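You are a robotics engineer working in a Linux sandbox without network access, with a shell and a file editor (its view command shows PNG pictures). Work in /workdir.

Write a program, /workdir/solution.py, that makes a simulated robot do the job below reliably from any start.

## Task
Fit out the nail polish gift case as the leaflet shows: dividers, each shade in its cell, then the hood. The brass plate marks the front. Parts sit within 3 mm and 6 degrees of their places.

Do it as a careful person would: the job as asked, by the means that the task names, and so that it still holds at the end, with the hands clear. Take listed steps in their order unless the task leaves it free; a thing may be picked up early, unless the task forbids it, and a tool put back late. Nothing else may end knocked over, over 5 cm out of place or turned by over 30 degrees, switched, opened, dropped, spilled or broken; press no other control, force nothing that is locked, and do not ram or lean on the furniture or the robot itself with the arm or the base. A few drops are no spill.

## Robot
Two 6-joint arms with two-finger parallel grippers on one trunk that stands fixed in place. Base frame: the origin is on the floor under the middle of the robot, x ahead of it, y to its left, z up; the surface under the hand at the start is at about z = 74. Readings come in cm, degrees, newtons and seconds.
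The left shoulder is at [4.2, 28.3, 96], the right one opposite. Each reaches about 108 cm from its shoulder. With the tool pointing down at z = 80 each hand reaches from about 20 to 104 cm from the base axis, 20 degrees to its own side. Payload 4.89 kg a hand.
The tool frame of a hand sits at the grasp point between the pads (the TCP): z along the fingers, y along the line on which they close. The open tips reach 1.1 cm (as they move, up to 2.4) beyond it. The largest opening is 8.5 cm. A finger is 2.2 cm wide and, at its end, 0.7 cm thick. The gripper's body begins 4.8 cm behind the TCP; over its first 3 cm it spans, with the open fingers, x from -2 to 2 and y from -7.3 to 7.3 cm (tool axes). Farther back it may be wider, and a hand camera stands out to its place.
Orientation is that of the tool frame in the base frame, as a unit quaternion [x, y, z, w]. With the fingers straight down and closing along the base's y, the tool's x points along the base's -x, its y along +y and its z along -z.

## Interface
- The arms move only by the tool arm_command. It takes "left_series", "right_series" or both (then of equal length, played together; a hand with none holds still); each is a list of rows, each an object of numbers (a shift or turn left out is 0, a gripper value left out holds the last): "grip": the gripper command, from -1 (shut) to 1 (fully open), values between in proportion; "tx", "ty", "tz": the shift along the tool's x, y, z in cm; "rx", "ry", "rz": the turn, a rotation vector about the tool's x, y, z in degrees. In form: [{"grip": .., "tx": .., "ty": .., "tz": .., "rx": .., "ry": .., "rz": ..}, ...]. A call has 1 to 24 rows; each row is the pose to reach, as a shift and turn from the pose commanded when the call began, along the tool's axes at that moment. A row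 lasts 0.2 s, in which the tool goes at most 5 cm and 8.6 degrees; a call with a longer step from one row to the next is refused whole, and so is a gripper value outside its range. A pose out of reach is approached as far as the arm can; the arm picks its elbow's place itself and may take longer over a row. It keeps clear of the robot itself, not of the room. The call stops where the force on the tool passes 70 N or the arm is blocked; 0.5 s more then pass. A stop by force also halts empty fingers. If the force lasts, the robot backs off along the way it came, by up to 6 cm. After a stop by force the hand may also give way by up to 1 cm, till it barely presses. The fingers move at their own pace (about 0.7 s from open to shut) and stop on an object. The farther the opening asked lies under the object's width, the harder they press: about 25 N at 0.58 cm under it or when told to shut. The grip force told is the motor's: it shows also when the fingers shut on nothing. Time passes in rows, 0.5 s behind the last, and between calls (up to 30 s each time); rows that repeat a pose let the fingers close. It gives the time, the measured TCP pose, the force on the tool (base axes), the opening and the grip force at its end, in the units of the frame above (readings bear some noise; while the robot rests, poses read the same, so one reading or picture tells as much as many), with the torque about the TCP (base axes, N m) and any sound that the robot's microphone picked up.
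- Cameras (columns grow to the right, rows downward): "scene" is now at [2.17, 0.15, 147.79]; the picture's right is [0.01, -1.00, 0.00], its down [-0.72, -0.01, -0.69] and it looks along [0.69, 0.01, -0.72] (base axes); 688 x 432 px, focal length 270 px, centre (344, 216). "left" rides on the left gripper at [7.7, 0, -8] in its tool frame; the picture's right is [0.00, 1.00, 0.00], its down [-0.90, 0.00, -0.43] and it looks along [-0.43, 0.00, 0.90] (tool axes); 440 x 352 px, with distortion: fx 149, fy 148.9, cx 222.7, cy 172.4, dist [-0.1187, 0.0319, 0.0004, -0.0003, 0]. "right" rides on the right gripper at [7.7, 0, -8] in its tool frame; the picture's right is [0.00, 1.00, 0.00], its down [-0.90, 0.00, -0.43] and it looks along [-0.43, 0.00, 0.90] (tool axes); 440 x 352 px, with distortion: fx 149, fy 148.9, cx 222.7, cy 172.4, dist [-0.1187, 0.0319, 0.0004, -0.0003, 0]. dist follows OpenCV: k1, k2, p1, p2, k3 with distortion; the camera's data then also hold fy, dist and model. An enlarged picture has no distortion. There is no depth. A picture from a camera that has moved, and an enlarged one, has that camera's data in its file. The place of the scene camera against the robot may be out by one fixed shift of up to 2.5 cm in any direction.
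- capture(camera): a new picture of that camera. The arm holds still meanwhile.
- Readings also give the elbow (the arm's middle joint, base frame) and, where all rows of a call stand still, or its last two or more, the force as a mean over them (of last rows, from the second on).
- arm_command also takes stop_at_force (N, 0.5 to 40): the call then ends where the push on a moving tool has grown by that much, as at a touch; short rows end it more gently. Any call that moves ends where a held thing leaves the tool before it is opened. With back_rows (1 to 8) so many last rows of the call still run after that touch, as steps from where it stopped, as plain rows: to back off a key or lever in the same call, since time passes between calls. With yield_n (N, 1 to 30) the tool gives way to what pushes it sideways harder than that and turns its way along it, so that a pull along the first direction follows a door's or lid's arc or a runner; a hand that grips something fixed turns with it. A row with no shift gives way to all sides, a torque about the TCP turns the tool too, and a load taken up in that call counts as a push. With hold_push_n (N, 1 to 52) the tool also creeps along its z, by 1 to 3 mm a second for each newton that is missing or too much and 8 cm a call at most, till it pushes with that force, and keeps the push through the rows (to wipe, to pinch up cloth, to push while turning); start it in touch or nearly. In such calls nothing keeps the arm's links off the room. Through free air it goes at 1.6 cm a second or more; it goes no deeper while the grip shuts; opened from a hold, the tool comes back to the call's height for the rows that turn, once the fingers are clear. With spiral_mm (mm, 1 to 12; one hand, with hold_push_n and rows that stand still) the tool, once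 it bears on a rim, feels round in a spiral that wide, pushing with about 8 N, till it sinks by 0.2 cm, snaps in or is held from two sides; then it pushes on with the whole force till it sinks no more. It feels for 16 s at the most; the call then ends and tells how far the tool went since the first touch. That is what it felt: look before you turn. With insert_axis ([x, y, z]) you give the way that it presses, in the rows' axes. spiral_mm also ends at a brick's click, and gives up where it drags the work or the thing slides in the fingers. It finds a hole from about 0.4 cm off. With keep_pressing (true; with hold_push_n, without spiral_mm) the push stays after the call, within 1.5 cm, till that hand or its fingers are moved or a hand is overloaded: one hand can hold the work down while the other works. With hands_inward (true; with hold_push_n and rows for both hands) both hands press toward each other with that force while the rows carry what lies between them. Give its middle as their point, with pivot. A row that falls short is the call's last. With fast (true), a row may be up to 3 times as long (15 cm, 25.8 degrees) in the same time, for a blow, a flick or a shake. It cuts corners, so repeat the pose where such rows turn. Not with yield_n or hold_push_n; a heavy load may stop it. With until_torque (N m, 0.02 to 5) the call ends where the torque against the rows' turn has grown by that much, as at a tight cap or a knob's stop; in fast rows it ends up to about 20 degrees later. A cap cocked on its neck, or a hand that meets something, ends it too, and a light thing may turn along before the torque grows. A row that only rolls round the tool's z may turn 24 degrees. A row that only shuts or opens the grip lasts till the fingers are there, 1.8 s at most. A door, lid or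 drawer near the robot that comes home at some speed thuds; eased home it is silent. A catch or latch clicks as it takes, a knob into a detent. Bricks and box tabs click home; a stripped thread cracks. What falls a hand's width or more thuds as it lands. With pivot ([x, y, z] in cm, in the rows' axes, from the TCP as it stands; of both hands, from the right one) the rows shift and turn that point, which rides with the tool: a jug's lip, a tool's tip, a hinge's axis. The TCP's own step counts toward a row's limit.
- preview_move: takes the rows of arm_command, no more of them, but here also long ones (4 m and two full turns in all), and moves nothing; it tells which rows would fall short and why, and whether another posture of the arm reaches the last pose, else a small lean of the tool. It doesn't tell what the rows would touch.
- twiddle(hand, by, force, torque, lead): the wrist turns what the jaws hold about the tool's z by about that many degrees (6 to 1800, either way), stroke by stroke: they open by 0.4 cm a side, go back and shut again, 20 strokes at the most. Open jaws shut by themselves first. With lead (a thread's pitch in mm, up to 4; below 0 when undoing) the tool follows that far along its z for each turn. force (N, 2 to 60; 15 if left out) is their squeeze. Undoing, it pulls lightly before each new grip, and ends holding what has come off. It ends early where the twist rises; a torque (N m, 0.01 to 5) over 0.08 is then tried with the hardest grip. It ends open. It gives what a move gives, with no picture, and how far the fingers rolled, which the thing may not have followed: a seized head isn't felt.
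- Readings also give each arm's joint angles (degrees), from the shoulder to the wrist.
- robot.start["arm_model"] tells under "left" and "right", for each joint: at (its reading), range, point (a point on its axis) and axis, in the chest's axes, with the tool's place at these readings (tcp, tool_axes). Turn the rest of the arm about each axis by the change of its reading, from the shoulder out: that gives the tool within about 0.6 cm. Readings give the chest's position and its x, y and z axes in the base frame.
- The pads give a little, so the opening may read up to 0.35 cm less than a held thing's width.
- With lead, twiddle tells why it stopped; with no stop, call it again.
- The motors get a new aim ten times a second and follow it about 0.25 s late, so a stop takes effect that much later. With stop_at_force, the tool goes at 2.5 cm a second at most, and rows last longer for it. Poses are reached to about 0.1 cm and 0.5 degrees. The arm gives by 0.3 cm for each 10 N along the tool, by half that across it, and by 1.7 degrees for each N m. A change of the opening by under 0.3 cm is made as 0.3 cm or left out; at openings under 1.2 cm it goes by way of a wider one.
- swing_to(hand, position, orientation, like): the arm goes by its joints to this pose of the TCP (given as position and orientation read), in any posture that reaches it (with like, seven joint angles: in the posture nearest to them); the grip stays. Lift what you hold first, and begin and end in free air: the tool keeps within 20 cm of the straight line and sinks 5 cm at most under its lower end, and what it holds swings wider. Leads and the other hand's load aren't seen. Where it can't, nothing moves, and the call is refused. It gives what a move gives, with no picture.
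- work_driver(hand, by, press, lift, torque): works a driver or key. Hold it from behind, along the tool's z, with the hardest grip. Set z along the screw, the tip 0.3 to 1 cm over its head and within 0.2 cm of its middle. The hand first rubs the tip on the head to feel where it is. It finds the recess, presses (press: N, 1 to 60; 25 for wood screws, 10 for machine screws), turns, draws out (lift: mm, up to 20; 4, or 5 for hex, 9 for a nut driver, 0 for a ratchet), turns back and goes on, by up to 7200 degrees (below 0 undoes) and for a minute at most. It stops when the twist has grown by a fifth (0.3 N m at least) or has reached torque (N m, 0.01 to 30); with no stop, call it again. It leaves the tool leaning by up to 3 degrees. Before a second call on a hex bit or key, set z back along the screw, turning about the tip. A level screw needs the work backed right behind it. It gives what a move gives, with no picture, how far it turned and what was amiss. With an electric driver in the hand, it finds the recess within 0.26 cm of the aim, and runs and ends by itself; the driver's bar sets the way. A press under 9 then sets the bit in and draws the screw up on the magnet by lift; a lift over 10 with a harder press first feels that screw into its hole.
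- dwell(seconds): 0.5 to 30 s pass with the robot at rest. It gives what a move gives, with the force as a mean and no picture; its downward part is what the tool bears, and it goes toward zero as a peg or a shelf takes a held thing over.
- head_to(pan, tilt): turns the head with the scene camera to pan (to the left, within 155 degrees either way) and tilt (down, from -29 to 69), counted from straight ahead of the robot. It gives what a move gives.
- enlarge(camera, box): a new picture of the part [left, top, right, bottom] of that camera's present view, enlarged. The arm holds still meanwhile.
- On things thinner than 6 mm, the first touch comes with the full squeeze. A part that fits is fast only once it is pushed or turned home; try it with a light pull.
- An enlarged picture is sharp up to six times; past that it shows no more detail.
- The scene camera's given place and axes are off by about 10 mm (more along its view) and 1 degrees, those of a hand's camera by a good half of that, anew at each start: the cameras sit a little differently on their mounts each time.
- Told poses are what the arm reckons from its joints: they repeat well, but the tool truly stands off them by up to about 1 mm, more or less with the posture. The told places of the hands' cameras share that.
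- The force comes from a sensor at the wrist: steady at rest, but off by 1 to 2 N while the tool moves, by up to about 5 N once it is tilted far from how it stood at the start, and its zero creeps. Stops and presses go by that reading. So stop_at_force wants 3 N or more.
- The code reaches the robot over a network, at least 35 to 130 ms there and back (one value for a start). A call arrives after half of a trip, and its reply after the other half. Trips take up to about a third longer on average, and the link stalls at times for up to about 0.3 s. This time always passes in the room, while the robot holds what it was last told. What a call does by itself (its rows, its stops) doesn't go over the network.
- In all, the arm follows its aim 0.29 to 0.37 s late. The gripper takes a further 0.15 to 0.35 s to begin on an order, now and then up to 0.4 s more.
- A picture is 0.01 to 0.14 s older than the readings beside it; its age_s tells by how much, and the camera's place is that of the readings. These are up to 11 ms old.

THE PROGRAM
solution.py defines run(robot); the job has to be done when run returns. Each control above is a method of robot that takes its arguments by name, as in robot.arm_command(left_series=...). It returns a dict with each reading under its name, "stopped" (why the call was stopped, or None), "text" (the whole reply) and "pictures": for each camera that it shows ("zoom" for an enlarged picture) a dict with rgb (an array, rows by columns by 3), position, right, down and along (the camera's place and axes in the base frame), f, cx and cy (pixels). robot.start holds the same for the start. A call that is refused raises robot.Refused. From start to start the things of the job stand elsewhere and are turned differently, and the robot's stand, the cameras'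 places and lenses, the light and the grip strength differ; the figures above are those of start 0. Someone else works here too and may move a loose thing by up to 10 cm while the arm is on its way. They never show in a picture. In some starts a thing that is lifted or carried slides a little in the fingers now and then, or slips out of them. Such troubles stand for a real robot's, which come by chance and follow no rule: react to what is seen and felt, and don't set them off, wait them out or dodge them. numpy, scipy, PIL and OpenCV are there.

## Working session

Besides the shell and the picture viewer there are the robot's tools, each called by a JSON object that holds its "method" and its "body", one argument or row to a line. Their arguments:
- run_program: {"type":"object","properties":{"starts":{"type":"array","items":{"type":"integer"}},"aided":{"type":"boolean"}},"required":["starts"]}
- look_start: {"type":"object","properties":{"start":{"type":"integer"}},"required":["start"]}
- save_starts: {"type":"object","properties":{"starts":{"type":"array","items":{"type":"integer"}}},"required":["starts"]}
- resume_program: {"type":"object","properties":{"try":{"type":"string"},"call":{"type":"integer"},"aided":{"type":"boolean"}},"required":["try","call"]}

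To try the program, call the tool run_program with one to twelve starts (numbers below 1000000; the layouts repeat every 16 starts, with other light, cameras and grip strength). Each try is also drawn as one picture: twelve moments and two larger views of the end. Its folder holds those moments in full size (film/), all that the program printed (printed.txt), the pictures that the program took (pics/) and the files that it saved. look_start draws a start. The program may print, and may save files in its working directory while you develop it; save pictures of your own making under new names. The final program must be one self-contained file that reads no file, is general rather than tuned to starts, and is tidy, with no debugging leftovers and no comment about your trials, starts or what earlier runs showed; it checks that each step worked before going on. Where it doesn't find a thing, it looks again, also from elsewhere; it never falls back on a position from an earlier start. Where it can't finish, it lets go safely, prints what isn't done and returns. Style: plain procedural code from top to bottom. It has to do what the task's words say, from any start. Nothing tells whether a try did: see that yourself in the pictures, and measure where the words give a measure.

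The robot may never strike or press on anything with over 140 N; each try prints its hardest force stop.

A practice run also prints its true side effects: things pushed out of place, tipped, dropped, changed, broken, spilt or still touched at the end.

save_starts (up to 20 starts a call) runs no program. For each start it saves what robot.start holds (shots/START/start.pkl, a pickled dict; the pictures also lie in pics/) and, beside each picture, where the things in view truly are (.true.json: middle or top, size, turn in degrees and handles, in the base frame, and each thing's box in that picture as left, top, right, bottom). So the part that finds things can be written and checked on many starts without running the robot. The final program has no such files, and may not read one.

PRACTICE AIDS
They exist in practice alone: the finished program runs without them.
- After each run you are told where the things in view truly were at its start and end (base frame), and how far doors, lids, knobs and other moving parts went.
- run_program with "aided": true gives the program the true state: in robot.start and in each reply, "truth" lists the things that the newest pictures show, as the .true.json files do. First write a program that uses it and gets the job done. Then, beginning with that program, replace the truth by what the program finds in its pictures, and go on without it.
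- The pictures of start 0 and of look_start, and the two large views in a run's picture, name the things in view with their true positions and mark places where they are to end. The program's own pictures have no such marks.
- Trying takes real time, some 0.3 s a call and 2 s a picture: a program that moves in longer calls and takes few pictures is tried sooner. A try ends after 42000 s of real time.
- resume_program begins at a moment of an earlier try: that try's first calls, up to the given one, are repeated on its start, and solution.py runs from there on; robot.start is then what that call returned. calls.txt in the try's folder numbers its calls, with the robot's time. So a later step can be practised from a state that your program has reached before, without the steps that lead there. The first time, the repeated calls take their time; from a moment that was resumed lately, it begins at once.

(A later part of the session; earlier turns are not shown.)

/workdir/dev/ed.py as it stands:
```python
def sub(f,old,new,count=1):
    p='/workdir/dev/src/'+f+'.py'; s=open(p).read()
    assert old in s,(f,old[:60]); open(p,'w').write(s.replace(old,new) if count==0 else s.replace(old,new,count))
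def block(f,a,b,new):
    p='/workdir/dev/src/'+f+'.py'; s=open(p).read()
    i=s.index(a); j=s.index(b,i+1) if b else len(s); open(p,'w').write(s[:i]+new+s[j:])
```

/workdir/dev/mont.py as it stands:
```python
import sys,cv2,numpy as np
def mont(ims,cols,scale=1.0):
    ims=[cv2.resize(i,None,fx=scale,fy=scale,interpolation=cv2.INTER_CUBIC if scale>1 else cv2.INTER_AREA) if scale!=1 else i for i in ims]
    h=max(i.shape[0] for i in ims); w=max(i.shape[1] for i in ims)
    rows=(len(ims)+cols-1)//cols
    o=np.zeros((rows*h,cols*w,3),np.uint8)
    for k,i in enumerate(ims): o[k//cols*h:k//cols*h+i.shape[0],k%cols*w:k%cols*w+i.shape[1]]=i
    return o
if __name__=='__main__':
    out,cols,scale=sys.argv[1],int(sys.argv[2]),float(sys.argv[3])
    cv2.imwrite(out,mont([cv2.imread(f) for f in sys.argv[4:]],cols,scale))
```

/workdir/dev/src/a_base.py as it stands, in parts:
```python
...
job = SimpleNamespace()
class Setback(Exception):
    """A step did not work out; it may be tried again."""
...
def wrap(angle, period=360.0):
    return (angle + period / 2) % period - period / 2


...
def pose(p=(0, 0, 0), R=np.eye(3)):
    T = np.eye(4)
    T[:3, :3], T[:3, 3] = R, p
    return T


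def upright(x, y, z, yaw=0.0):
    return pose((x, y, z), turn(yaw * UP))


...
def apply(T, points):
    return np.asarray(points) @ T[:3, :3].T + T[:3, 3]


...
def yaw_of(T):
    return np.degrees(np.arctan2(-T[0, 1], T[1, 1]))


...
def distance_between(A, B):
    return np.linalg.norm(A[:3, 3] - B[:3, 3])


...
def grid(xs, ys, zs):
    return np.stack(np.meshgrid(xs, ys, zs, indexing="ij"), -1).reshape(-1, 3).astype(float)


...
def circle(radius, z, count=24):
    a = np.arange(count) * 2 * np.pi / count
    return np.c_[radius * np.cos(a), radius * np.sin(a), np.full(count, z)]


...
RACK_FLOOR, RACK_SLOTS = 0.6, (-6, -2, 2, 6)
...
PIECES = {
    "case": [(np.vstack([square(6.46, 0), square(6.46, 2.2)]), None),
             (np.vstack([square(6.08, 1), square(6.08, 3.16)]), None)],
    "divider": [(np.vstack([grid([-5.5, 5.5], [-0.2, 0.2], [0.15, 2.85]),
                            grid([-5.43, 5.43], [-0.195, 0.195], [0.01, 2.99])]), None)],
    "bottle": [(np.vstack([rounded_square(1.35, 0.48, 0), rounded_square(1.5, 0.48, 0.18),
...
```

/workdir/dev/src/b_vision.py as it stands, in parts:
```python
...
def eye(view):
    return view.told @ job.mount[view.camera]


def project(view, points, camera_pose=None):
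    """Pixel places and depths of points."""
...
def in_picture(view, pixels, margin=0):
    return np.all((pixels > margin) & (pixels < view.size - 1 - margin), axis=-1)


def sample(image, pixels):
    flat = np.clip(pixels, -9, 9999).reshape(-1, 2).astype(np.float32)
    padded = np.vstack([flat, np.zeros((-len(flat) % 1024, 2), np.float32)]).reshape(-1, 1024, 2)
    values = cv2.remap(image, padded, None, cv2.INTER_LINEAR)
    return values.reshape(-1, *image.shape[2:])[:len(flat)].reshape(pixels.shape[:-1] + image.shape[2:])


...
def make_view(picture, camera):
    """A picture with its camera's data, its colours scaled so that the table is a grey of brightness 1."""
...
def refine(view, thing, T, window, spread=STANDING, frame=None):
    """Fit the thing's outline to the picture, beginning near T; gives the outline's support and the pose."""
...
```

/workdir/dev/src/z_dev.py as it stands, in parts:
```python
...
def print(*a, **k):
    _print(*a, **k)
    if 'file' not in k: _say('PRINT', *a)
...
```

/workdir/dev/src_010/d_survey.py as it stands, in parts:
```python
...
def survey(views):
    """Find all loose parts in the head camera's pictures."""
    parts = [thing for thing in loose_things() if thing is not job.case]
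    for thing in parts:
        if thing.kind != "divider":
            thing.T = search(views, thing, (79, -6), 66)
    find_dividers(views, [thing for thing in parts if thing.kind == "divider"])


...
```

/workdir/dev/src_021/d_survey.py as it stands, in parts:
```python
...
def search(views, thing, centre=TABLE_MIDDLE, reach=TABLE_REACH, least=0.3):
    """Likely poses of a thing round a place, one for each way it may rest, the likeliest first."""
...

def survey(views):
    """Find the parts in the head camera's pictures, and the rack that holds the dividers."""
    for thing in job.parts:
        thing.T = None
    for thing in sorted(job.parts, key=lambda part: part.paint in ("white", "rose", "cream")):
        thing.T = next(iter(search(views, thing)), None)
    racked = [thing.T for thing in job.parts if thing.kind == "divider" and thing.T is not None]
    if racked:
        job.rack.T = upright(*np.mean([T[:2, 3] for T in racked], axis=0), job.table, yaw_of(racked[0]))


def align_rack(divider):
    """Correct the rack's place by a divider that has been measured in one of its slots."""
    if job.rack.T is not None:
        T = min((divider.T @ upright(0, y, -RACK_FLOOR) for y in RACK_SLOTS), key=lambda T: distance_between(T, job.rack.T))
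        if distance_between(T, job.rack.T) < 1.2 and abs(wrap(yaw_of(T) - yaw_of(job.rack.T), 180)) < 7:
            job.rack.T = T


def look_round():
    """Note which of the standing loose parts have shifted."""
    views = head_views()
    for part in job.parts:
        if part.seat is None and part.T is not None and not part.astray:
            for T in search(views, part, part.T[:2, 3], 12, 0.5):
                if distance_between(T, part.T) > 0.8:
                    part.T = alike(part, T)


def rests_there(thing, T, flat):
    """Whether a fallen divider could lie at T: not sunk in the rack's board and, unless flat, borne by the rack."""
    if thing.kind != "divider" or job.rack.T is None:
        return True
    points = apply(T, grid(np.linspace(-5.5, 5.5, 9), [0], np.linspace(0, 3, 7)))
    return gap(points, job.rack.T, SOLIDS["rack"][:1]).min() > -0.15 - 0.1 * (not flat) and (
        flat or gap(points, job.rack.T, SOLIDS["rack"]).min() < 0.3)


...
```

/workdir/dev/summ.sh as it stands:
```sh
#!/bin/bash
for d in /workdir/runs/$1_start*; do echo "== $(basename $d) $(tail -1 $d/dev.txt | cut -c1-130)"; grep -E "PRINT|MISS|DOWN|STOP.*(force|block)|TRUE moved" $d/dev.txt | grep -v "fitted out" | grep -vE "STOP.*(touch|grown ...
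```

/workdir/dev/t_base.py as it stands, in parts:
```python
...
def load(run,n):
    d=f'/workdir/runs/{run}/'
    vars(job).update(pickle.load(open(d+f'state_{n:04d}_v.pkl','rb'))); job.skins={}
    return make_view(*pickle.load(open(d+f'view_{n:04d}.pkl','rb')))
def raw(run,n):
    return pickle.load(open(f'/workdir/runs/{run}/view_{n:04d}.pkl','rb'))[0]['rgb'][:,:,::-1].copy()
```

```bash
cd /workdir/runs && ../dev/summ.sh 024 0 | cut -c1-140; grep -E "SURVEY|rack" 024_start55/dev.txt | head -4 | cut -c1-260; awk '/BEGIN right cream/{c++} c>=1 && c<=3' 024_start55/dev.txt | cut -c1-175 | head -60
```

```text
== 024_start46 [378 t706] SCORE (0.1, 1, 'orange polish') (0.1, 1, 'orange polish') []
== 024_start47 [379 t697] SCORE (0.11, 1, 'orange polish') (0.02, 1, 'front pink divider') []
== 024_start48 [467 t866] SCORE (0.21, 0, 'teal polish') (0.08, 3, 'purple polish') []
== 024_start49 [367 t681] SCORE (0.15, 1, 'orange polish') (0.15, 1, 'orange polish') []
== 024_start50 [368 t664] SCORE (0.11, 0, 'blue polish') (0.1, 1, 'orange polish') []
== 024_start51 [373 t702] SCORE (0.16, 1, 'orange polish') (0.16, 1, 'orange polish') []
== 024_start52 [623 t1142] SCORE (20.17, 26, 'hood') (20.17, 26, 'hood') []
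== 024_start53 [390 t695] SCORE (0.16, 0, 'teal polish') (0.03, 1, 'front pink divider') []
== 024_start54 [383 t710] SCORE (0.14, 0, 'hood') (0.05, 1, 'front pink divider') []
== 024_start55 [229 t404] SCORE (41.41, 10, 'hood') (32.8, 37, 'orange polish') []
== 024_start56 [373 t708] SCORE (0.16, 1, 'teal polish') (0.1, 1, 'front pink divider') []
== 024_start57 [378 t702] SCORE (0.19, 1, 'orange polish') (0.09, 2, 'red polish') []
[48 t84] SURVEY back pink divider [ 80.6 -22. ]; front pink divider [ 84.6 -22.1]; left cream divider [ 92.4 -21.9]; right cream divider [40.9 39.6]; yellow polish [91.8 12.8]; orange polish [74.8 24.4]; red polish [102.    8.8]; green polish [92.6 -6. ]; whit
[53 t105]   rack [74.64 -6.6  74.06] yaw 92.00 tilt 0.00
[72 t138]   rack [74.64 -6.6  74.06] yaw 92.00 tilt 0.00
[93 t175]   rack [74.64 -6.6  74.06] yaw 92.00 tilt 0.00
[107 t203] BEGIN right cream divider None
[107 t203]   plan right cream divider left [41.25 39.93 78.48] yaw 44.00 tilt 22.00 cost 1.86 w 0.4 stroke None
[111 t212]      refine right cream divider v111 w0.5 share 0.00 [40.9  39.6  74.66] yaw 44.00 tilt 0.00 shift [0. 0. 0.] 0.0
[111 t212]      scan divider cream v111 0.00 None
[111 t212]      refine right cream divider v111 w0.5 share 0.00 [40.9  39.6  74.66] yaw 44.00 tilt 0.00 shift [0. 0. 0.] 0.0
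[111 t212]      refine right cream divider v111 w0.5 share 0.00 [40.9  39.6  74.66] yaw 44.00 tilt 0.00 shift [0. 0. 0.] 0.0
[111 t212]      refine right cream divider v111 w0.5 share 0.00 [40.32 39.04 74.66] yaw 44.00 tilt 0.00 shift [0. 0. 0.] 0.0
[111 t212]      refine right cream divider v111 w0.5 share 0.00 [41.48 40.16 74.66] yaw 44.00 tilt 0.00 shift [0. 0. 0.] 0.0
[111 t212]      refine right cream divider v111 w0.5 share 0.00 [39.75 38.49 74.66] yaw 44.00 tilt 0.00 shift [0. 0. 0.] 0.0
[111 t212]      refine right cream divider v111 w0.5 share 0.00 [42.05 40.71 74.66] yaw 44.00 tilt 0.00 shift [0. 0. 0.] 0.0
[112 t212]      scan divider cream v112 0.52 [42.27 36.85 74.06] yaw 92.00 tilt 0.00
[112 t212]      scan fallen divider cream v112 0.52 [40.06 27.71 74.26] yaw 135.00 tilt 90.00
[113 t212]      fallen v113 0.00 [39.   26.65 74.26] [ 0. -1.  0.]
[113 t212]      scan divider cream v113 0.00 None
[113 t212]      scan fallen divider cream v113 0.00 None
[113 t212]      fallen v113 0.00 [39.   26.65 74.26] [ 0. -1.  0.]
[114 t212]      refine right cream divider v114 w0.5 share 0.00 [42.27 36.85 74.06] yaw 92.00 tilt 0.00 shift [0. 0. 0.] 0.0
[114 t212]      scan divider cream v114 0.00 None
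[114 t212]      scan fallen divider cream v114 0.00 None
[114 t212]      refine right cream divider v114 w0.5 share 0.00 [42.27 36.85 74.06] yaw 92.00 tilt 0.00 shift [0. 0. 0.] 0.0
[114 t212]      refine right cream divider v114 w0.5 share 0.00 [42.27 36.85 74.06] yaw 92.00 tilt 0.00 shift [0. 0. 0.] 0.0
[114 t212]      refine right cream divider v114 w0.5 share 0.00 [42.3  36.05 74.06] yaw 92.00 tilt 0.00 shift [0. 0. 0.] 0.0
[114 t212]      refine right cream divider v114 w0.5 share 0.00 [42.25 37.65 74.06] yaw 92.00 tilt 0.00 shift [0. 0. 0.] 0.0
[114 t212]      refine right cream divider v114 w0.5 share 0.00 [42.33 35.25 74.06] yaw 92.00 tilt 0.00 shift [0. 0. 0.] 0.0
[114 t212]      refine right cream divider v114 w0.5 share 0.00 [42.22 38.45 74.06] yaw 92.00 tilt 0.00 shift [0. 0. 0.] 0.0
[114 t212]   sight left right cream divider False [40.9  39.6  74.66] yaw 44.00 tilt 0.00
[114 t212] PRINT right cream divider: it is not where it was
[114 t212] BEGIN right cream divider None
[118 t216]      scan divider cream v116 0.73 [ 89.75 -22.5   74.06] yaw 88.00 tilt 0.00
[118 t216]      scan divider cream v117 0.72 [ 89.55 -22.45  74.06] yaw 92.00 tilt 0.00
[118 t216]      scan divider cream v118 0.55 [43.53 37.56 74.06] yaw 56.00 tilt 0.00
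[118 t216]      scan fallen divider cream v116 0.99 [ 92.88 -22.88  74.26] yaw 90.00 tilt 90.00
[118 t216]      scan fallen divider cream v117 0.95 [ 92.83 -22.83  74.26] yaw 90.00 tilt 90.00
[118 t216]      scan fallen divider cream v118 0.66 [44.14 37.33 74.26] yaw 70.00 tilt 90.00
[118 t216] BEGIN right cream divider None
[118 t216]   plan right cream divider right [ 91.38 -27.18  76.59] yaw -90.00 tilt 0.00 cost 1.02 w 2.98 stroke None
[121 t226]      fallen v121 0.44 [ 90.81 -22.79  74.26] [ 0. -1.  0.]
[121 t226]      scan divider cream v121 0.84 [ 88.48 -22.16  74.06] yaw 88.00 tilt 0.00
[121 t226]      scan fallen divider cream v121 0.36 [ 89.53 -21.16  74.26] yaw 90.00 tilt 90.00
[121 t226]      refine right cream divider v121 w0.5 share 0.91 [ 88.4  -22.26  74.06] yaw 89.86 tilt 0.01 shift [-0.08 -0.1  -0.  ] 1.86
[121 t226]      fallen v121 0.58 [ 86.93 -21.46  74.27] [ 0. -1.  0.]
[121 t226]      refine right cream divider v121 w0.5 share 0.91 [ 88.4  -22.26  74.06] yaw 89.85 tilt 0.01 shift [-0.  0. -0.] -0.01
[121 t226]      refine right cream divider v121 w0.5 share 0.90 [ 88.4  -22.36  74.06] yaw 89.86 tilt 0.01 shift [ 0.    0.71 -0.  ] 0.0
[121 t226]      refine right cream divider v121 w0.5 share 0.92 [ 88.4  -22.28  74.06] yaw 89.86 tilt 0.01 shift [-0.   -0.82 -0.  ] -0.0
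[121 t226]      refine right cream divider v121 w0.5 share 0.76 [ 88.39 -23.64  74.06] yaw 89.87 tilt 0.01 shift [-0.    0.22 -0.  ] 0.01
[121 t226]      refine right cream divider v121 w0.5 share 0.80 [ 88.4  -20.95  74.06] yaw 89.83 tilt 0.01 shift [-0.   -0.29 -0.  ] -0.03
[121 t226]   sight right right cream divider True [ 88.4  -22.28  74.06] yaw 89.86 tilt 0.01
[121 t226]   plan right cream divider right [ 88.4 -22.5  77.8] yaw -90.14 tilt 10.00 cost 0.68 w 0.4 stroke None
[124 t231]      refine right cream divider v124 w0.5 share 0.98 [ 88.5  -21.93  74.06] yaw 89.74 tilt 0.01 shift [0.1  0.34 0.  ] -0.12
[124 t231]      refine right cream divider v124 w0.5 share 0.98 [ 88.5  -21.94  74.06] yaw 89.73 tilt 0.01 shift [-0.   -0.01  0.  ] -0.0
[124 t231]      refine right cream divider v124 w0.5 share 0.98 [ 88.5  -22.35  74.06] yaw 89.74 tilt 0.01 shift [0.   0.38 0.  ] 0.0
[124 t231]      refine right cream divider v124 w0.5 share 0.96 [ 88.5  -21.58  74.06] yaw 89.77 tilt 0.01 shift [-0.   -0.45  0.  ] 0.04
[124 t231]      refine right cream divider v124 w0.5 share 0.87 [ 88.5  -23.31  74.06] yaw 89.73 tilt 0.01 shift [0.   0.22 0.  ] -0.0
[124 t231]      refine right cream divider v124 w0.5 share 0.87 [ 88.51 -20.33  74.07] yaw 89.79 tilt 0.01 shift [-0. -0.  0.] 0.05
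[124 t231]   sight right right cream divider True [ 88.5  -21.94  74.06] yaw 89.73 tilt 0.01
[124 t231]   plan right cream divider right [ 88.5  -22.16  77.81] yaw -90.27 tilt 10.00 cost 0.6 w 0.4 stroke None
[126 t234]      refine right cream divider v126 w0.5 share 0.98 [ 88.49 -22.03  74.07] yaw 89.78 tilt 0.01 shift [-0.02 -0.1   0.01] 0.05
[126 t234]      refine right cream divider v126 w0.5 share 0.98 [ 88.49 -22.03  74.08] yaw 89.79 tilt 0.01 shift [ 0.   -0.    0.01] 0.01
[126 t234]      refine right cream divider v126 w0.5 share 0.98 [ 88.49 -22.52  74.08] yaw 89.77 tilt 0.01 shift [0.   0.31 0.01] -0.01
[126 t234]      refine right cream divider v126 w0.5 share 0.95 [ 88.49 -21.52  74.08] yaw 89.80 tilt 0.01 shift [ 0.   -0.29  0.01] 0.02
```

```bash
cd /workdir/runs && awk '/BEGIN orange/{c++} /BEGIN red/{exit} c>=1' 024_start48/dev.txt | grep -E "TRUE held|MISS|HOME|DOWN|REL|SEAT|sight.*orange" | cut -c1-150 | head -40
```

```text
[176 t318]   sight right orange polish True [84.77 -6.54 73.97] yaw -6.61 tilt 0.00
[178 t320]   sight right orange polish True [84.82 -6.55 73.98] yaw -6.90 tilt 0.00
[184 t330]    TRUE held orange polish bottle true-est [-0.07 -0.   -2.26] dyaw -2.1 tilt 0
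[184 t330]   REL bottle right tool-frame -0.014 -0.076 -2.22 tilt 0
[187 t334]    TRUE held orange polish bottle true-est [ 0.03  0.01 -2.3 ] dyaw -2.1 tilt 1
[187 t334]   REL bottle right tool-frame 0.095 0.006 -2.284 tilt 0
[191 t346] MISS orange polish [ 0.03 -0.02  5.25]
[192 t346]    TRUE held orange polish bottle true-est [-0.04 -0.   -2.3 ] dyaw -2.1 tilt 0
[192 t346]   REL bottle right tool-frame 0.06 -0.036 -2.278 tilt 0
[198 t359] MISS orange polish [0.01 0.05 5.26]
[199 t359]    TRUE held orange polish bottle true-est [-0.04  0.03 -2.21] dyaw -2.1 tilt 0
[199 t359]   REL bottle right tool-frame 0.033 -0.026 -2.185 tilt 0
[204 t372] MISS orange polish [-0.01 -0.09  5.29]
[205 t372]    TRUE held orange polish bottle true-est [ 0.   -0.02 -2.25] dyaw -2.1 tilt 0
[205 t372]   REL bottle right tool-frame 0.091 -0.046 -2.227 tilt 0
[210 t384] MISS orange polish [ 0.16 -0.    5.27]
[211 t384]    TRUE held orange polish bottle true-est [ 0.03 -0.   -2.23] dyaw -2.1 tilt 0
[211 t384]   REL bottle right tool-frame 0.019 -0.063 -2.213 tilt 0
[216 t396] MISS orange polish [-0.13  0.02  5.26]
[221 t409] DOWN orange polish [ 62.   -14.    73.98] yaw -0.00 tilt 0.00
[224 t413]   sight right orange polish True [ 62.11 -14.01  73.98] yaw -3.32 tilt 0.01
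[226 t416]   sight right orange polish True [ 62.09 -14.02  73.99] yaw -3.01 tilt 0.01
[232 t425]    TRUE held orange polish bottle true-est [-0.05 -0.05 -0.  ] dyaw 1.0 tilt 1
[232 t425]   REL bottle right tool-frame 0.005 -0.13 0.004 tilt 0
[235 t430]    TRUE held orange polish bottle true-est [-0.12  0.01  0.08] dyaw 1.0 tilt 1
[235 t430]   REL bottle right tool-frame -0.065 -0.074 0.101 tilt 0
[238 t441] HOME orange polish [ 0.05 -0.01 -0.05]
[242 t445] SEAT orange polish -0.01 true 1.05
```

```bash
cd /workdir/dev && grep -hE "scan divider" ../runs/024_start55/dev.txt | head -12 | cut -c1-100; cat > t.py <<'EOF'
from t_base import *
ims=[raw('024_start55',n) for n in (46,47,48)]
cv2.imwrite('a.png',mont(ims,2,0.75))
EOF
python3 t.py; for d in ../runs/02[34]_*; do grep -E "scan divider" $d/dev.txt | awk '$2=="t"$2 || 1' | grep -E "^\[(4[0-9]|5[0-2]) " | grep -E "v4[0-9]" | awk '{k=$5; printf "%s:%s ", substr($5,1,1), $7}'; echo; done | head -24
```

```text
[48 t84]      scan divider rose v45 0.75 [ 80.62 -22.    74.66] yaw 92.00 tilt 0.00
[48 t84]      scan divider rose v46 0.75 [ 80.62 -22.    74.66] yaw 88.00 tilt 0.00
[48 t84]      scan divider rose v47 0.49 [98.88  7.25 74.66] yaw -0.00 tilt 0.00
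[48 t84]      scan divider rose v45 0.75 [ 84.64 -22.07  74.66] yaw 88.00 tilt 0.00
[48 t84]      scan divider rose v46 0.74 [ 84.62 -22.    74.66] yaw 92.00 tilt 0.00
[48 t84]      scan divider rose v47 0.49 [98.88  7.25 74.66] yaw -0.00 tilt 0.00
[48 t84]      scan divider cream v45 0.73 [ 92.41 -21.94  74.66] yaw 88.00 tilt 0.00
[48 t84]      scan divider cream v46 0.72 [ 92.44 -21.94  74.66] yaw 88.00 tilt 0.00
[48 t84]      scan divider cream v47 0.67 [40.9  39.6  74.66] yaw 44.00 tilt 0.00
[48 t84]      scan divider cream v45 0.67 [ 88.5  -22.17  74.66] yaw 92.00 tilt 0.00
[48 t84]      scan divider cream v46 0.64 [ 88.5  -22.2   74.66] yaw 88.00 tilt 0.00
[48 t84]      scan divider cream v47 0.67 [40.9  39.6  74.66] yaw 44.00 tilt 0.00
r:0.75 r:0.75 r:0.58 r:0.75 r:0.75 r:0.49 c:0.70 c:0.69 c:0.57 c:0.68 c:0.67 c:0.57 
r:0.75 r:0.75 r:0.48 r:0.75 r:0.75 r:0.48 c:0.67 c:0.69 c:0.46 c:0.67 c:0.68 c:0.46 
r:0.75 r:0.75 r:0.38 r:0.75 r:0.75 r:0.38 c:0.68 c:0.71 c:0.46 c:0.67 c:0.71 c:0.46 
r:0.75 r:0.75 r:0.75 r:0.75 c:0.73 c:0.73 c:0.67 c:0.67 
r:0.75 r:0.74 r:0.72 r:0.72 c:0.72 c:0.72 c:0.66 c:0.61 
r:0.75 r:0.75 r:0.47 r:0.75 r:0.75 r:0.47 c:0.73 c:0.71 c:0.60 c:0.62 c:0.61 c:0.60 
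r:0.75 r:0.75 r:0.57 r:0.75 r:0.75 r:0.51 c:0.71 c:0.70 c:0.62 c:0.71 c:0.68 c:0.62 
r:0.75 r:0.75 r:0.39 r:0.75 r:0.75 r:0.39 c:0.71 c:0.67 c:0.49 c:0.65 c:0.67 c:0.49 
r:0.75 r:0.75 r:0.59 r:0.75 r:0.75 r:0.54 c:0.72 c:0.72 c:0.59 c:0.63 c:0.66 c:0.59 
r:0.75 r:0.75 r:0.46 r:0.75 r:0.75 r:0.46 c:0.70 c:0.69 c:0.57 c:0.70 c:0.68 c:0.57 
r:0.75 r:0.75 r:0.44 r:0.72 r:0.72 r:0.44 c:0.71 c:0.72 c:0.51 c:0.67 c:0.64 c:0.51 
r:0.75 r:0.75 r:0.50 r:0.75 r:0.75 r:0.50 c:0.68 c:0.71 c:0.48 c:0.67 c:0.65 c:0.48 
r:0.75 r:0.75 r:0.42 r:0.75 r:0.75 r:0.42 c:0.69 c:0.70 c:0.39 c:0.69 c:0.68 c:0.39 
r:0.75 r:0.75 r:0.55 r:0.75 r:0.75 r:0.47 c:0.72 c:0.70 c:0.70 c:0.71 c:0.70 c:0.70 
r:0.75 r:0.75 r:0.53 r:0.75 r:0.75 r:0.48 c:0.72 c:0.71 c:0.57 c:0.70 c:0.69 c:0.57 
r:0.75 r:0.75 r:0.57 r:0.75 r:0.75 r:0.57 c:0.71 c:0.71 c:0.58 c:0.71 c:0.70 c:0.50 
r:0.75 r:0.75 r:0.61 r:0.75 r:0.75 r:0.61 c:0.71 c:0.72 c:0.65 c:0.64 c:0.65 c:0.64 
r:0.75 r:0.75 r:0.43 r:0.75 r:0.75 r:0.43 c:0.67 c:0.66 c:0.50 c:0.66 c:0.65 c:0.50 
r:0.75 r:0.75 r:0.47 r:0.75 r:0.75 r:0.44 c:0.70 c:0.70 c:0.54 c:0.67 c:0.70 c:0.54 
r:0.75 r:0.75 r:0.39 r:0.75 r:0.75 r:0.39 c:0.70 c:0.73 c:0.59 c:0.66 c:0.64 c:0.59 
r:0.75 r:0.72 c:0.72 c:0.65 
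r:0.75 r:0.75 r:0.49 r:0.75 r:0.74 r:0.49 c:0.73 c:0.72 c:0.67 c:0.67 c:0.64 c:0.67 
r:0.75 r:0.75 r:0.59 r:0.75 r:0.75 r:0.54 c:0.72 c:0.72 c:0.60 c:0.69 c:0.71 c:0.60 
r:0.75 r:0.75 r:0.40 r:0.75 r:0.75 r:0.40 c:0.69 c:0.69 c:0.48 c:0.69 c:0.69 c:0.48 
```

View /workdir/dev/a.png

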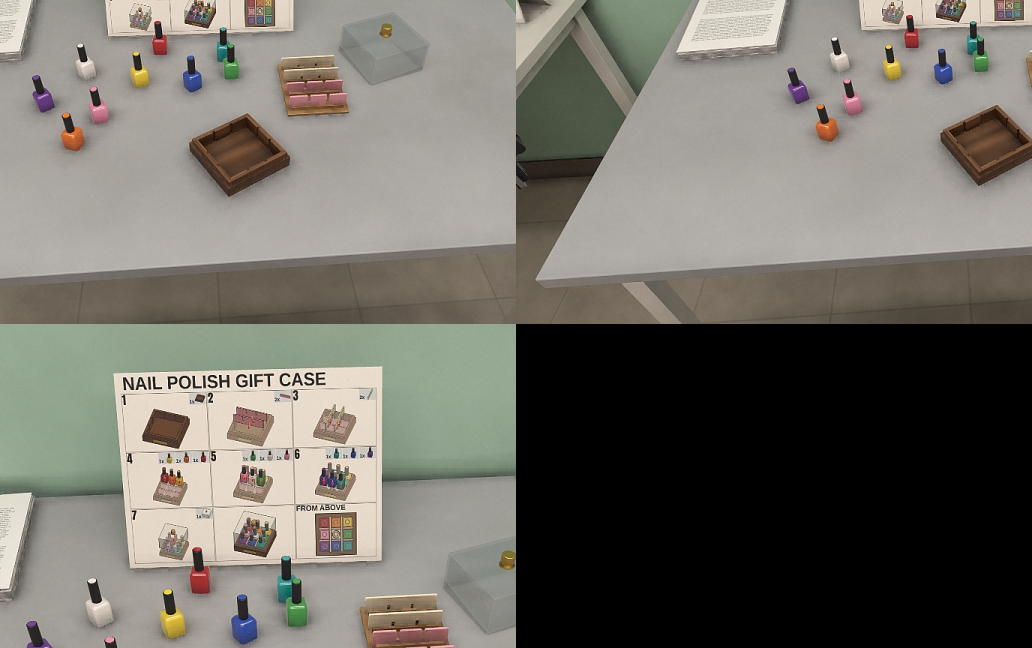

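```bash
cd /workdir/runs && awk '/BEGIN hood/{c++} c>=1' 024_start52/dev.txt | grep -vE "refine" | cut -c1-175 | head -32; n=$(grep -m1 "PRINT hood: the right" 024_start52/dev.txt | sed 's/^\[\([0-9]*\).*/\1/'); sed -n "$((n-3)),$((n+1))p" 024_start52/calls.txt | cut -c1-200
```

```text
[482 t935] BEGIN hood None
[482 t935]   plan hood right [ 74.4  -43.    83.57] yaw 75.00 tilt 0.00 cost 0.08 w 2.2 stroke None
[485 t941]      scan hood brass v485 0.93 [ 74.6  -43.2   74.04] yaw -0.00 tilt 0.00
[485 t941]   sight right hood True [ 74.73 -43.02  74.06] yaw -40.81 tilt 0.01
[485 t941]   plan hood right [ 74.73 -43.02  83.58] yaw 79.19 tilt 0.01 cost 0.17 w 2.2 stroke None
[487 t945]   sight right case True [78.72 -4.02 74.07] yaw 76.78 tilt 0.25
[490 t951]   sight right hood True [ 74.71 -43.02  74.08] yaw -40.81 tilt 0.03
[493 t956]   closed 2.17 37.5 [-0.7, 0.1, 0.0]
[494 t958] BEGIN hood right
[495 t958]    STOP arm_command stopped in row 11 (right hand): the held thing left the tool; the commanded pose is now the measured [[0.1, -0.2, 0.1]]
[495 t958]    TEXT heard: thud
[495 t961] PRINT hood: the right hand was stopped: stopped in row 11 (right hand): the held thing left the tool; the commanded pose is now the measured one
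[495 t961] BEGIN hood None
[495 t961]   plan hood right [ 74.71 -43.02  83.61] yaw 109.19 tilt 0.03 cost 0.24 w 2.2 stroke None
[498 t966]    TRUE moved clear hood [ 75.7 -23.9  79.3] 147.0 6 from [ 74.7 -43.   78.4]
[498 t966]      scan hood brass v498 0.00 [ 70.87 -46.86  74.04] yaw -0.00 tilt 0.00
[499 t966]      scan hood brass v499 0.27 [ 84.37 -34.15  74.04] yaw -0.00 tilt 0.00
[500 t966]      scan hood brass v500 0.34 [ 84.37 -34.15  74.04] yaw -0.00 tilt 0.00
[500 t966]   sight right hood False [ 74.71 -43.02  74.08] yaw -40.81 tilt 0.03
[500 t966] PRINT hood: it is not where it was
[505 t973] ROUND 
[505 t973] BEGIN hood None
[508 t973]      scan hood brass v506 0.60 [ 76.2  -24.4   74.04] yaw -0.00 tilt 0.00
[508 t973]      scan hood brass v507 0.57 [ 76.4  -24.6   74.04] yaw -0.00 tilt 0.00
[508 t973]      scan hood brass v508 0.29 [70.6   1.2  74.04] yaw -0.00 tilt 0.00
[508 t973] BEGIN hood None
[508 t973]   plan hood right [ 76.2  -24.4   83.57] yaw -45.00 tilt 0.00 cost 0.71 w 2.2 stroke None
[510 t979]      scan hood brass v510 0.67 [ 75.8  -24.8   74.04] yaw -0.00 tilt 0.00
[511 t979]      scan hood brass v511 0.65 [ 75.4  -24.4   74.04] yaw -0.00 tilt 0.00
[512 t979]      scan hood brass v512 0.68 [ 75.8  -24.8   74.04] yaw -0.00 tilt 0.00
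[512 t979]   sight right hood False [ 76.2  -24.4   74.04] yaw -0.00 tilt 0.00
[512 t979] PRINT hood: it is not where it was
492 954.9 s arm_command
493 956.2 s arm_command
494 958.4 s arm_command
495 961.0 s arm_command
496 963.0 s arm_command
```

```bash
cd /workdir/runs && ls 024_start52/view_04[3-6]* | head -14 | xargs -n1 basename | tr '\n' ' '; ls 013_start33/view_03[4-6]* | head -14 | xargs -n1 basename | tr '\n' ' '; sed -n "341,347p" 013_start33/calls.txt | cut -c1-200;  sed -n "353,357p" 023_start37/calls.txt | cut -c1-200
```

```text
view_0432.pkl view_0433.pkl view_0434.pkl view_0437.pkl view_0439.pkl view_0462.pkl view_0464.pkl view_0340.pkl view_0347.pkl view_0348.pkl view_0349.pkl view_0352.pkl view_0353.pkl view_0354.pkl view_0356.pkl view_0357.pkl view_0358.pkl view_0360.pkl view_0361.pkl view_0362.pkl view_0364.pkl 341 633.9 s arm_command
342 636.4 s arm_command
343 638.0 s arm_command
344 640.1 s arm_command
345 643.0 s arm_command
346 647.1 s arm_command
347 647.3 s enlarge
353 656.9 s arm_command
354 659.4 s arm_command
355 660.7 s arm_command
356 662.5 s arm_command
357 664.5 s arm_command
```

```bash
cd /workdir/dev && grep -E "scan hood|sight" ../runs/013_start33/dev.txt | sed -n '5,22p' | cut -c1-110; cat > t.py <<'EOF'
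from t_base import *
ims=[cv2.resize(raw('024_start52',n),(440,352)) for n in (506,510,512)]+[cv2.resize(raw('013_start33',n),(440,352)) for n in (348,352,358)]
cv2.imwrite('a.png',mont(ims,3,1))
EOF
python3 t.py
```

```text
[19 t31]   sight right case True [75.43  0.23 73.43] yaw 86.44 tilt 0.32
[21 t35]   sight right case True [74.05  0.97 73.41] yaw 86.38 tilt 0.54
[23 t37]   sight right case True [73.36  0.5  73.4 ] yaw 86.36 tilt 0.56
[25 t40]   sight right case True [74.09 -0.57 72.79] yaw 86.73 tilt 0.29
[29 t52]   sight left case True [74.47 -0.47 73.69] yaw 86.65 tilt 0.34
[32 t59]   sight left case True [74.37 -0.13 73.68] yaw 86.69 tilt 0.13
[34 t63]   sight left case True [74.02 -0.41 73.83] yaw 86.45 tilt 0.06
[36 t65]   sight left case True [74.11 -0.57 73.8 ] yaw 86.49 tilt 0.20
[38 t69]   sight left case True [74.65 -0.4  73.85] yaw 86.52 tilt 0.32
[40 t73]   sight left case True [74.34 -0.38 73.56] yaw 86.67 tilt 0.28
[42 t76]   sight left case True [74.45  0.05 73.83] yaw 86.48 tilt 0.54
[44 t79]   sight left case True [74.24 -0.05 73.67] yaw 86.56 tilt 0.49
[49 t84]      scan hood brass v46 1.00 [ 62.6  -31.6   74.04] yaw -0.00 tilt 0.00
[49 t84]      scan hood brass v47 1.00 [ 62.6  -31.6   74.04] yaw -0.00 tilt 0.00
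[49 t84]      scan hood brass v48 0.69 [55.6  -8.4  74.04] yaw -0.00 tilt 0.00
[53 t99]   sight left back pink divider True [ 70.51 -17.02  74.65] yaw 90.19 tilt 0.02
[55 t103]   sight left back pink divider True [ 70.51 -17.09  74.66] yaw 90.24 tilt 0.02
[61 t112]   sight left case True [74.28 -0.29 74.03] yaw -93.34 tilt 0.01
```

View /workdir/dev/a.png

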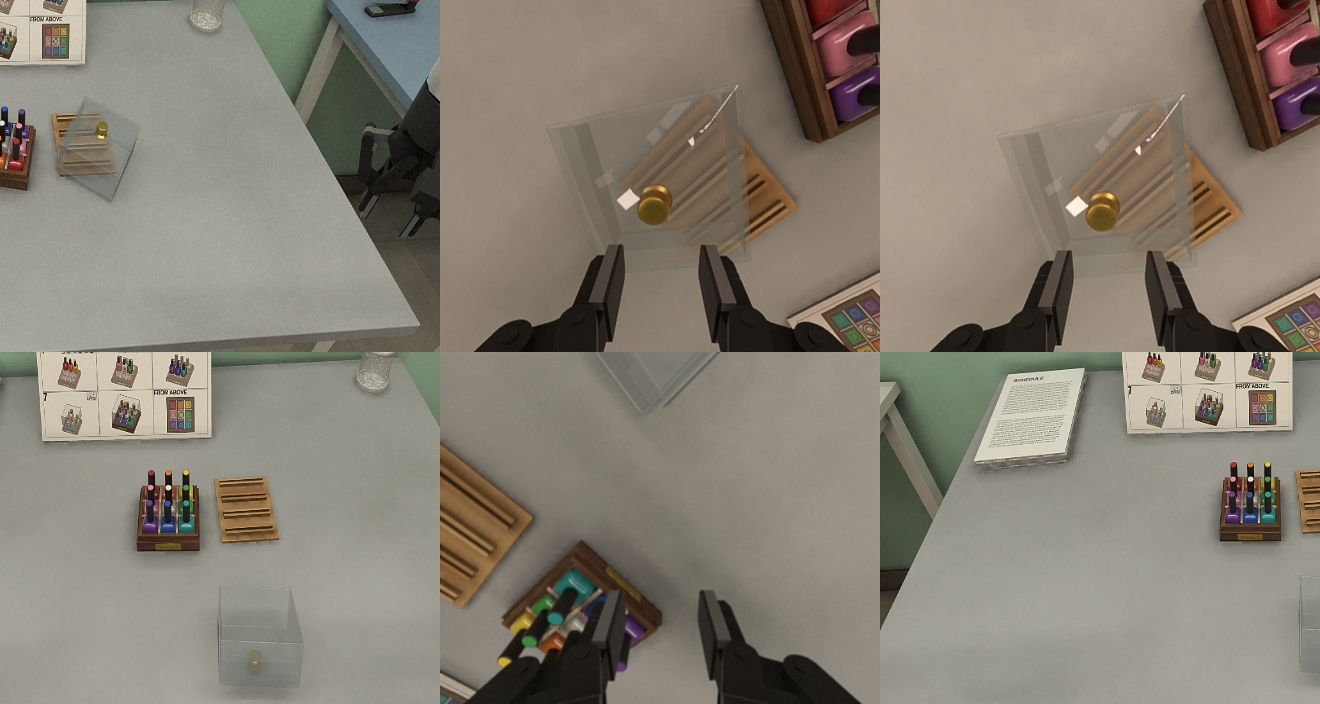

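```bash
cd /workdir/dev && cat > e.py <<'EOF'
from ed import *
block('d_survey','def survey(views)','def align_rack','''def rack_under(divider):
    """The rack's poses with a standing divider in each of its slots."""
    return [divider.T @ upright(0, y, -RACK_FLOOR) for y in RACK_SLOTS]


def survey(views):
    """Find the parts in the head camera's pictures, and the rack that holds the dividers side by side."""
    racked = []
    for thing in job.parts:
        thing.T = None
    for thing in sorted(job.parts, key=lambda part: part.paint in ("white", "rose", "cream")):
        beside = (racked[0].T[:2, 3], 13) if racked and thing.kind == "divider" else ()
        thing.T = next(iter(search(views, thing, *beside)), None)
        racked += [thing] * (thing.kind == "divider" and thing.T is not None)
    racks = [T for divider in racked for T in rack_under(divider)]
    agreeing = max(([T for T in racks if distance_between(T, rack) < 1.5] for rack in racks), key=len, default=[])
    if len(agreeing) < 3:
        raise Setback("the dividers' rack is not in sight")
    job.rack.T = upright(*np.mean([T[:2, 3] for T in agreeing], axis=0), job.table, yaw_of(agreeing[0]))


''')
block('d_survey','def align_rack','def look_round','''def align_rack(divider):
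    """Correct the rack's place by a divider that has been measured in one of its slots."""
    T = min(rack_under(divider), key=lambda T: distance_between(T, job.rack.T))
    if distance_between(T, job.rack.T) < 1.2 and abs(wrap(yaw_of(T) - yaw_of(job.rack.T), 180)) < 7:
        job.rack.T = T


''')
sub('d_survey','''    if thing.kind != "divider" or job.rack.T is None:''','''    if thing.kind != "divider":''')
EOF
python3 e.py; cat > t.py <<'EOF'
from t_base import *
import re,os
from multiprocessing import Pool
def f(d):
    run=d.split('/')[-1]; L=open(d+'/dev.txt').read()
    ns=[int(x) for x in re.findall(r'scan divider rose v(\d+)',L)[:3]]; ns=sorted(set(ns))
    ns=[ns[0]+i for i in range(3)] if len(ns)<3 and os.path.exists(d+f'/view_{ns[0]+2:04d}.pkl') else ns
    n=int(re.search(r'\[(\d+) t\d+\] SURVEY',L)[1]); ns=[n-3,n-2,n-1]
    load(run,n); views=[make_view(*pickle.load(open(d+f'/view_{k:04d}.pkl','rb'))) for k in ns]
    job.rack.T=None; survey(views); tr=[t for t in load(run,n-2) and [] ] if 0 else None
    return run,job.rack.T[:2,3].round(1),round(yaw_of(job.rack.T))
with Pool(2) as P:
    for r in P.map(f,sorted(glob.glob('/workdir/runs/02[34]_*'))): print(r[0][-2:],*r[1:],end='; ')
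EOF
OMP_NUM_THREADS=1 python3 t.py; cat > t.py <<'EOF'
from t_base import *
import re
ims=[]
sel=[('024_start52',506),('024_start52',510),('013_start33',348)]
for run in ('023_start36','023_start41','024_start46','024_start53','024_start56','023_start44'):
    L=open(f'/workdir/runs/{run}/dev.txt').read(); sel.append((run,int(re.findall(r'\[(\d+) t\d+\]   sight \w+ hood True',L)[0])))
sel+=[('024_start55',45),('023_start36',45),('023_start41',45)]
for run,n in sel:
    v=load(run,n); rgb=cv2.GaussianBlur(v.rgb,(0,0),2); t=(rgb[...,2]-rgb[...,0])/(rgb.mean(2)+.05)
    ims.append(cv2.resize(cv2.applyColorMap(np.clip(128+t*1000,0,255).astype(np.uint8),cv2.COLORMAP_JET),(330,250)))
cv2.imwrite('a.png',mont(ims,4,1))
EOF
python3 t.py
```

```text
34 [ 81.6 -17.2] 88; 35 [ 76.5 -32.2] 88; 36 [ 81.5 -22.2] 88; 37 [ 86.6 -32.3] 88; 38 [ 86.3 -27.4] 88; 39 [ 86.5 -22.4] 88; 40 [ 81.4 -17.2] 88; 41 [ 71.4 -32. ] 88; 42 [ 86.4 -22.1] 92; 43 [ 76.5 -22.2] 88; 44 [ 86.4 -32.5] 88; 45 [ 81.4 -27.3] 88; 46 [ 76.5 -27.2] 92; 47 [ 76.5 -17.2] 88; 48 [ 76.7 -17.3] 88; 49 [ 76.4 -17.3] 88; 50 [ 81.5 -17.2] 88; 51 [ 76.5 -32.1] 88; 52 [ 81.5 -22. ] 92; 53 [ 86.6 -32.4] 88; 54 [ 86.4 -27.1] 88; 55 [ 86.5 -21.9] 92; 56 [ 81.4 -17. ] 88; 57 [ 71.6 -32. ] 88; 
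```

View /workdir/dev/a.png

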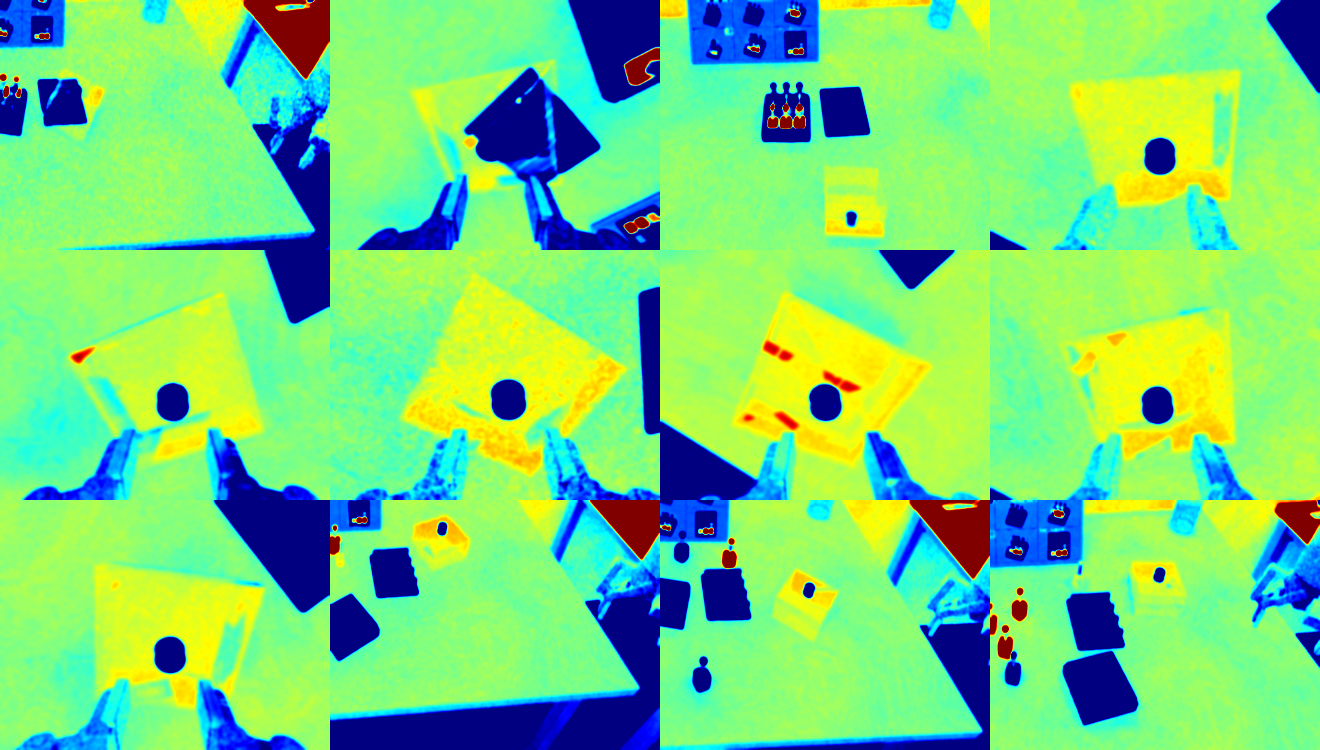

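```bash
cd /workdir/dev && cat > h1.py <<'EOF'
HOOD_KNOB = np.array([0, 0, 7.8])
HOOD_CORNERS = PIECES["hood"][0][0]
HOOD_EDGES = [(i, i // 4 * 4 + (i + 1) % 4) for i in range(8)] + [(i, i + 4) for i in range(4)]

def line_maps(view):
    """For twelve directions, how plainly each pixel lies on a straight edge, however faint."""
    light = np.log(cv2.GaussianBlur(view.rgb.mean(2), (0, 0), 0.8) + 0.1)
    dy, dx = np.gradient(light)
    maps = []
    for angle in np.radians(np.arange(0, 180, 15)):
        c, s = np.cos(angle), np.sin(angle)
        stroke = cv2.line(np.zeros((15, 15), np.float32), (7 + round(7 * c), 7 + round(7 * s)), (7 - round(7 * c), 7 - round(7 * s)), 1)
        across, along = (cv2.filter2D(g, -1, stroke / stroke.sum()) for g in (c * dy - s * dx, np.abs(c * dx + s * dy)))
        maps.append(np.clip((np.abs(across) - PA * along - PB) / PC, 0, 1))
    return maps
PA,PB,PC=2.0,0.0,0.005

def tumbled(view, T):
    """The hood's likeliest poses, turned any way, with its knob in line with the one at T."""
    camera, knob = eye(view)[:3, 3], apply(T, HOOD_KNOB)
    maps, chance = line_maps(view), np.random.default_rng(0)
    R, lift = Rotation.random(12000, chance), chance.uniform(0, 1.5, 12000)
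    for tolerance in (0.6, 0.4, 0.25, 0.15, 0.1, 0.1):
        arms = (HOOD_CORNERS - HOOD_KNOB) @ R.as_matrix().transpose(0, 2, 1)
        height = job.table + np.abs(lift) - arms[..., 2].min(1)
        knobs = camera + (knob - camera) * ((height - camera[2]) / (knob - camera)[2])[:, None]
        ends = (knobs[:, None] + arms)[:, HOOD_EDGES]
        pixels = project(view, ends[:, :, :1] + np.linspace(0.06, 0.94, 8)[:, None] * np.diff(ends, axis=2))[0]
        run = pixels[:, :, -1] - pixels[:, :, 0]
        direction = np.round(np.degrees(np.arctan2(run[..., 1], run[..., 0])) / 15).astype(int) % 12
        size = 2 * int(tolerance * view.focal[0] / np.linalg.norm(knob - camera)) + 1
        near = np.array([cv2.dilate(m, np.ones((size, size), np.uint8)) for m in maps])
        near = np.array([cv2.blur(m, (size, size)) - cv2.blur(m, (5 * size + 20, 5 * size + 20)) for m in near])
        x, y = np.moveaxis(np.clip(pixels + 0.5, 0, view.size - 1).astype(int), -1, 0)
        score = (near[direction[..., None], y, x] * in_picture(view, pixels)).mean((1, 2))
        best = np.argsort(-score)[:200]
        found = score[best[0]], pose(knobs[best[0]], R[best[0]].as_matrix()) @ pose(-HOOD_KNOB)
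        picks = np.r_[best, chance.choice(best, 3000)]
        jitter = chance.normal(size=(len(picks), 4)) * tolerance * (np.arange(len(picks)) >= len(best))[:, None]
        R, lift = Rotation.from_rotvec(6 * jitter[:, :3], degrees=True) * R[picks], lift[picks] + jitter[:, 3]
    return found
EOF
cat > t.py <<'EOF'
from t_base import *
exec(open('h1.py').read())
import re
from multiprocessing import Pool
sel=[('024_start52',n) for n in (506,510,511,512)]+[('013_start33',348)]
for run in ('023_start36','023_start41','024_start46','024_start53','024_start56','023_start44'):
    L=open(f'/workdir/runs/{run}/dev.txt').read(); sel.append((run,int(re.findall(r'\[(\d+) t\d+\]   sight \w+ hood True',L)[0])))
sel+=[('024_start55',45)]
def f(a):
    v=load(*a); t=[t for t in job.truth if 'hood' in t['name']][0]
    c=np.array(t['centre']); sp=grid(c[0]+np.arange(-12,12,.2),c[1]+np.arange(-12,12,.2),[0])+[0,0,79]
    rgb=cv2.GaussianBlur(v.rgb,(0,0),1); h=cv2.cvtColor(rgb,cv2.COLOR_RGB2HSV)
    m=((abs(h[...,0]-47)<11)&(h[...,1]>0.16)).astype(np.float32); r=1.1*v.focal[0]/np.linalg.norm(eye(v)[:3,3]-c); m=cv2.GaussianBlur(m,(0,0),r*.8)
    s=sample(m,project(v,sp)[0])*(np.linalg.norm(sp[:,:2]-job.case.T[:2,3],axis=1)>12); k=sp[s.argmax()]
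    t0=time.time(); sc,T=tumbled(v,pose(k-HOOD_KNOB)); dt=time.time()-t0
    sh,T2=refine(v,job.hood,T,0.3,[.5,.5,.5,3,3,3],pose(apply(T,[0,0,4.4])))
    im=np.clip(v.rgb[:,:,::-1]*150,0,255).astype(np.uint8).copy()
    for i,j in HOOD_EDGES:
        for p in project(v,apply(T,np.linspace(HOOD_CORNERS[i],HOOD_CORNERS[j],12)))[0]: cv2.circle(im,tuple(p.astype(int)),1,(0,0,255),-1)
    tl=lambda T: round(np.degrees(np.arccos(T[2,2])),1)
    print(a,f'{dt:.1f}s {sc:.2f}',apply(T,[0,0,4.4])-c,tl(T),'ref',round(sh,2),apply(T2,[0,0,4.4])-c,tl(T2),t['tilt'])
    return cv2.resize(im,(330,264),interpolation=cv2.INTER_AREA)
with Pool(2) as P: ims=P.map(f,sel)
cv2.imwrite('a.png',mont(ims,4,1))
EOF
OMP_NUM_THREADS=1 python3 t.py
```

```text
('024_start52', 511) 0.7s 0.26 [-0.12  0.3   0.59] 7.9 ref 0.55 [-0.07  0.01  0.09] 6.1 6
('024_start52', 512) 0.6s 0.36 [ 0.03 -0.14  0.04] 6.5 ref 0.64 [-0.02 -0.03  0.03] 6.0 6
('013_start33', 348) 0.7s 0.54 [-0.17 -0.11  0.74] 161.1 ref 0.59 [ 0.02 -0.13  0.11] 160.1 160
('023_start36', 360) 0.7s 0.39 [-0.05  0.12  0.09] 0.2 ref 0.92 [0.02 0.07 0.04] 0.1 0
('024_start53', 366) 0.7s 0.33 [0.   0.29 0.17] 0.6 ref 0.92 [ 0.06  0.05 -0.02] 0.2 0
('024_start56', 352) 0.6s 0.34 [0.01 0.03 0.05] 0.3 ref 0.82 [ 0.05  0.05 -0.  ] 0.2 0
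('024_start52', 506) 0.9s 0.38 [-1.26  0.27  0.77] 4.7 ref 0.72 [-0.36 -0.    0.21] 6.5 6
('024_start52', 510) 0.6s 0.38 [ 0.04 -0.05  0.18] 7.5 ref 0.64 [-0.02 -0.04  0.03] 6.0 6
('023_start41', 347) 0.6s 0.44 [-0.02 -0.04  0.08] 0.3 ref 0.93 [ 0.04 -0.02  0.02] 0.5 0
('024_start46', 356) 0.7s 0.39 [-0.17 -0.08  0.09] 0.2 ref 0.81 [-0.09 -0.04  0.06] 0.4 0
('023_start44', 365) 0.6s 0.37 [-0.06 -0.03  0.06] 0.2 ref 0.89 [-0.01 -0.    0.03] 0.1 0
('024_start55', 45) 0.8s 0.56 [ 3.92 -2.22  2.13] 1.6 ref 0.98 [ 2.6  -1.71  3.27] 1.8 0
```

```bash
cd /workdir/runs && python3 - <<'EOF'
import glob,re
for d in sorted(glob.glob('0*_start*')):
    L=open(d+'/dev.txt').read().split('\n'); last=None; inj=False
    for i,l in enumerate(L):
        if 'closed' in l: last=int(re.match(r'\[(\d+)',l)[1]); inj=False
        if 'INJECT' in l: inj=True
        if 'PRINT' in l and ('left the too' in l or 'slipped' in l) and not inj:
            n=int(re.match(r'\[(\d+)',l)[1]); m=re.search(r'row (\d+)',l)
            print(d[4:].replace('start',''),l.split('PRINT ')[1].split(':')[0].split()[-1][:4],n-last,m and m[1],end=' | ')
EOF
```

```text
18 poli 20 7 | 18 poli 21 6 | Traceback (most recent call last):
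  File "<stdin>", line 9, in <module>
TypeError: unsupported operand type(s) for -: 'int' and 'NoneType'
```

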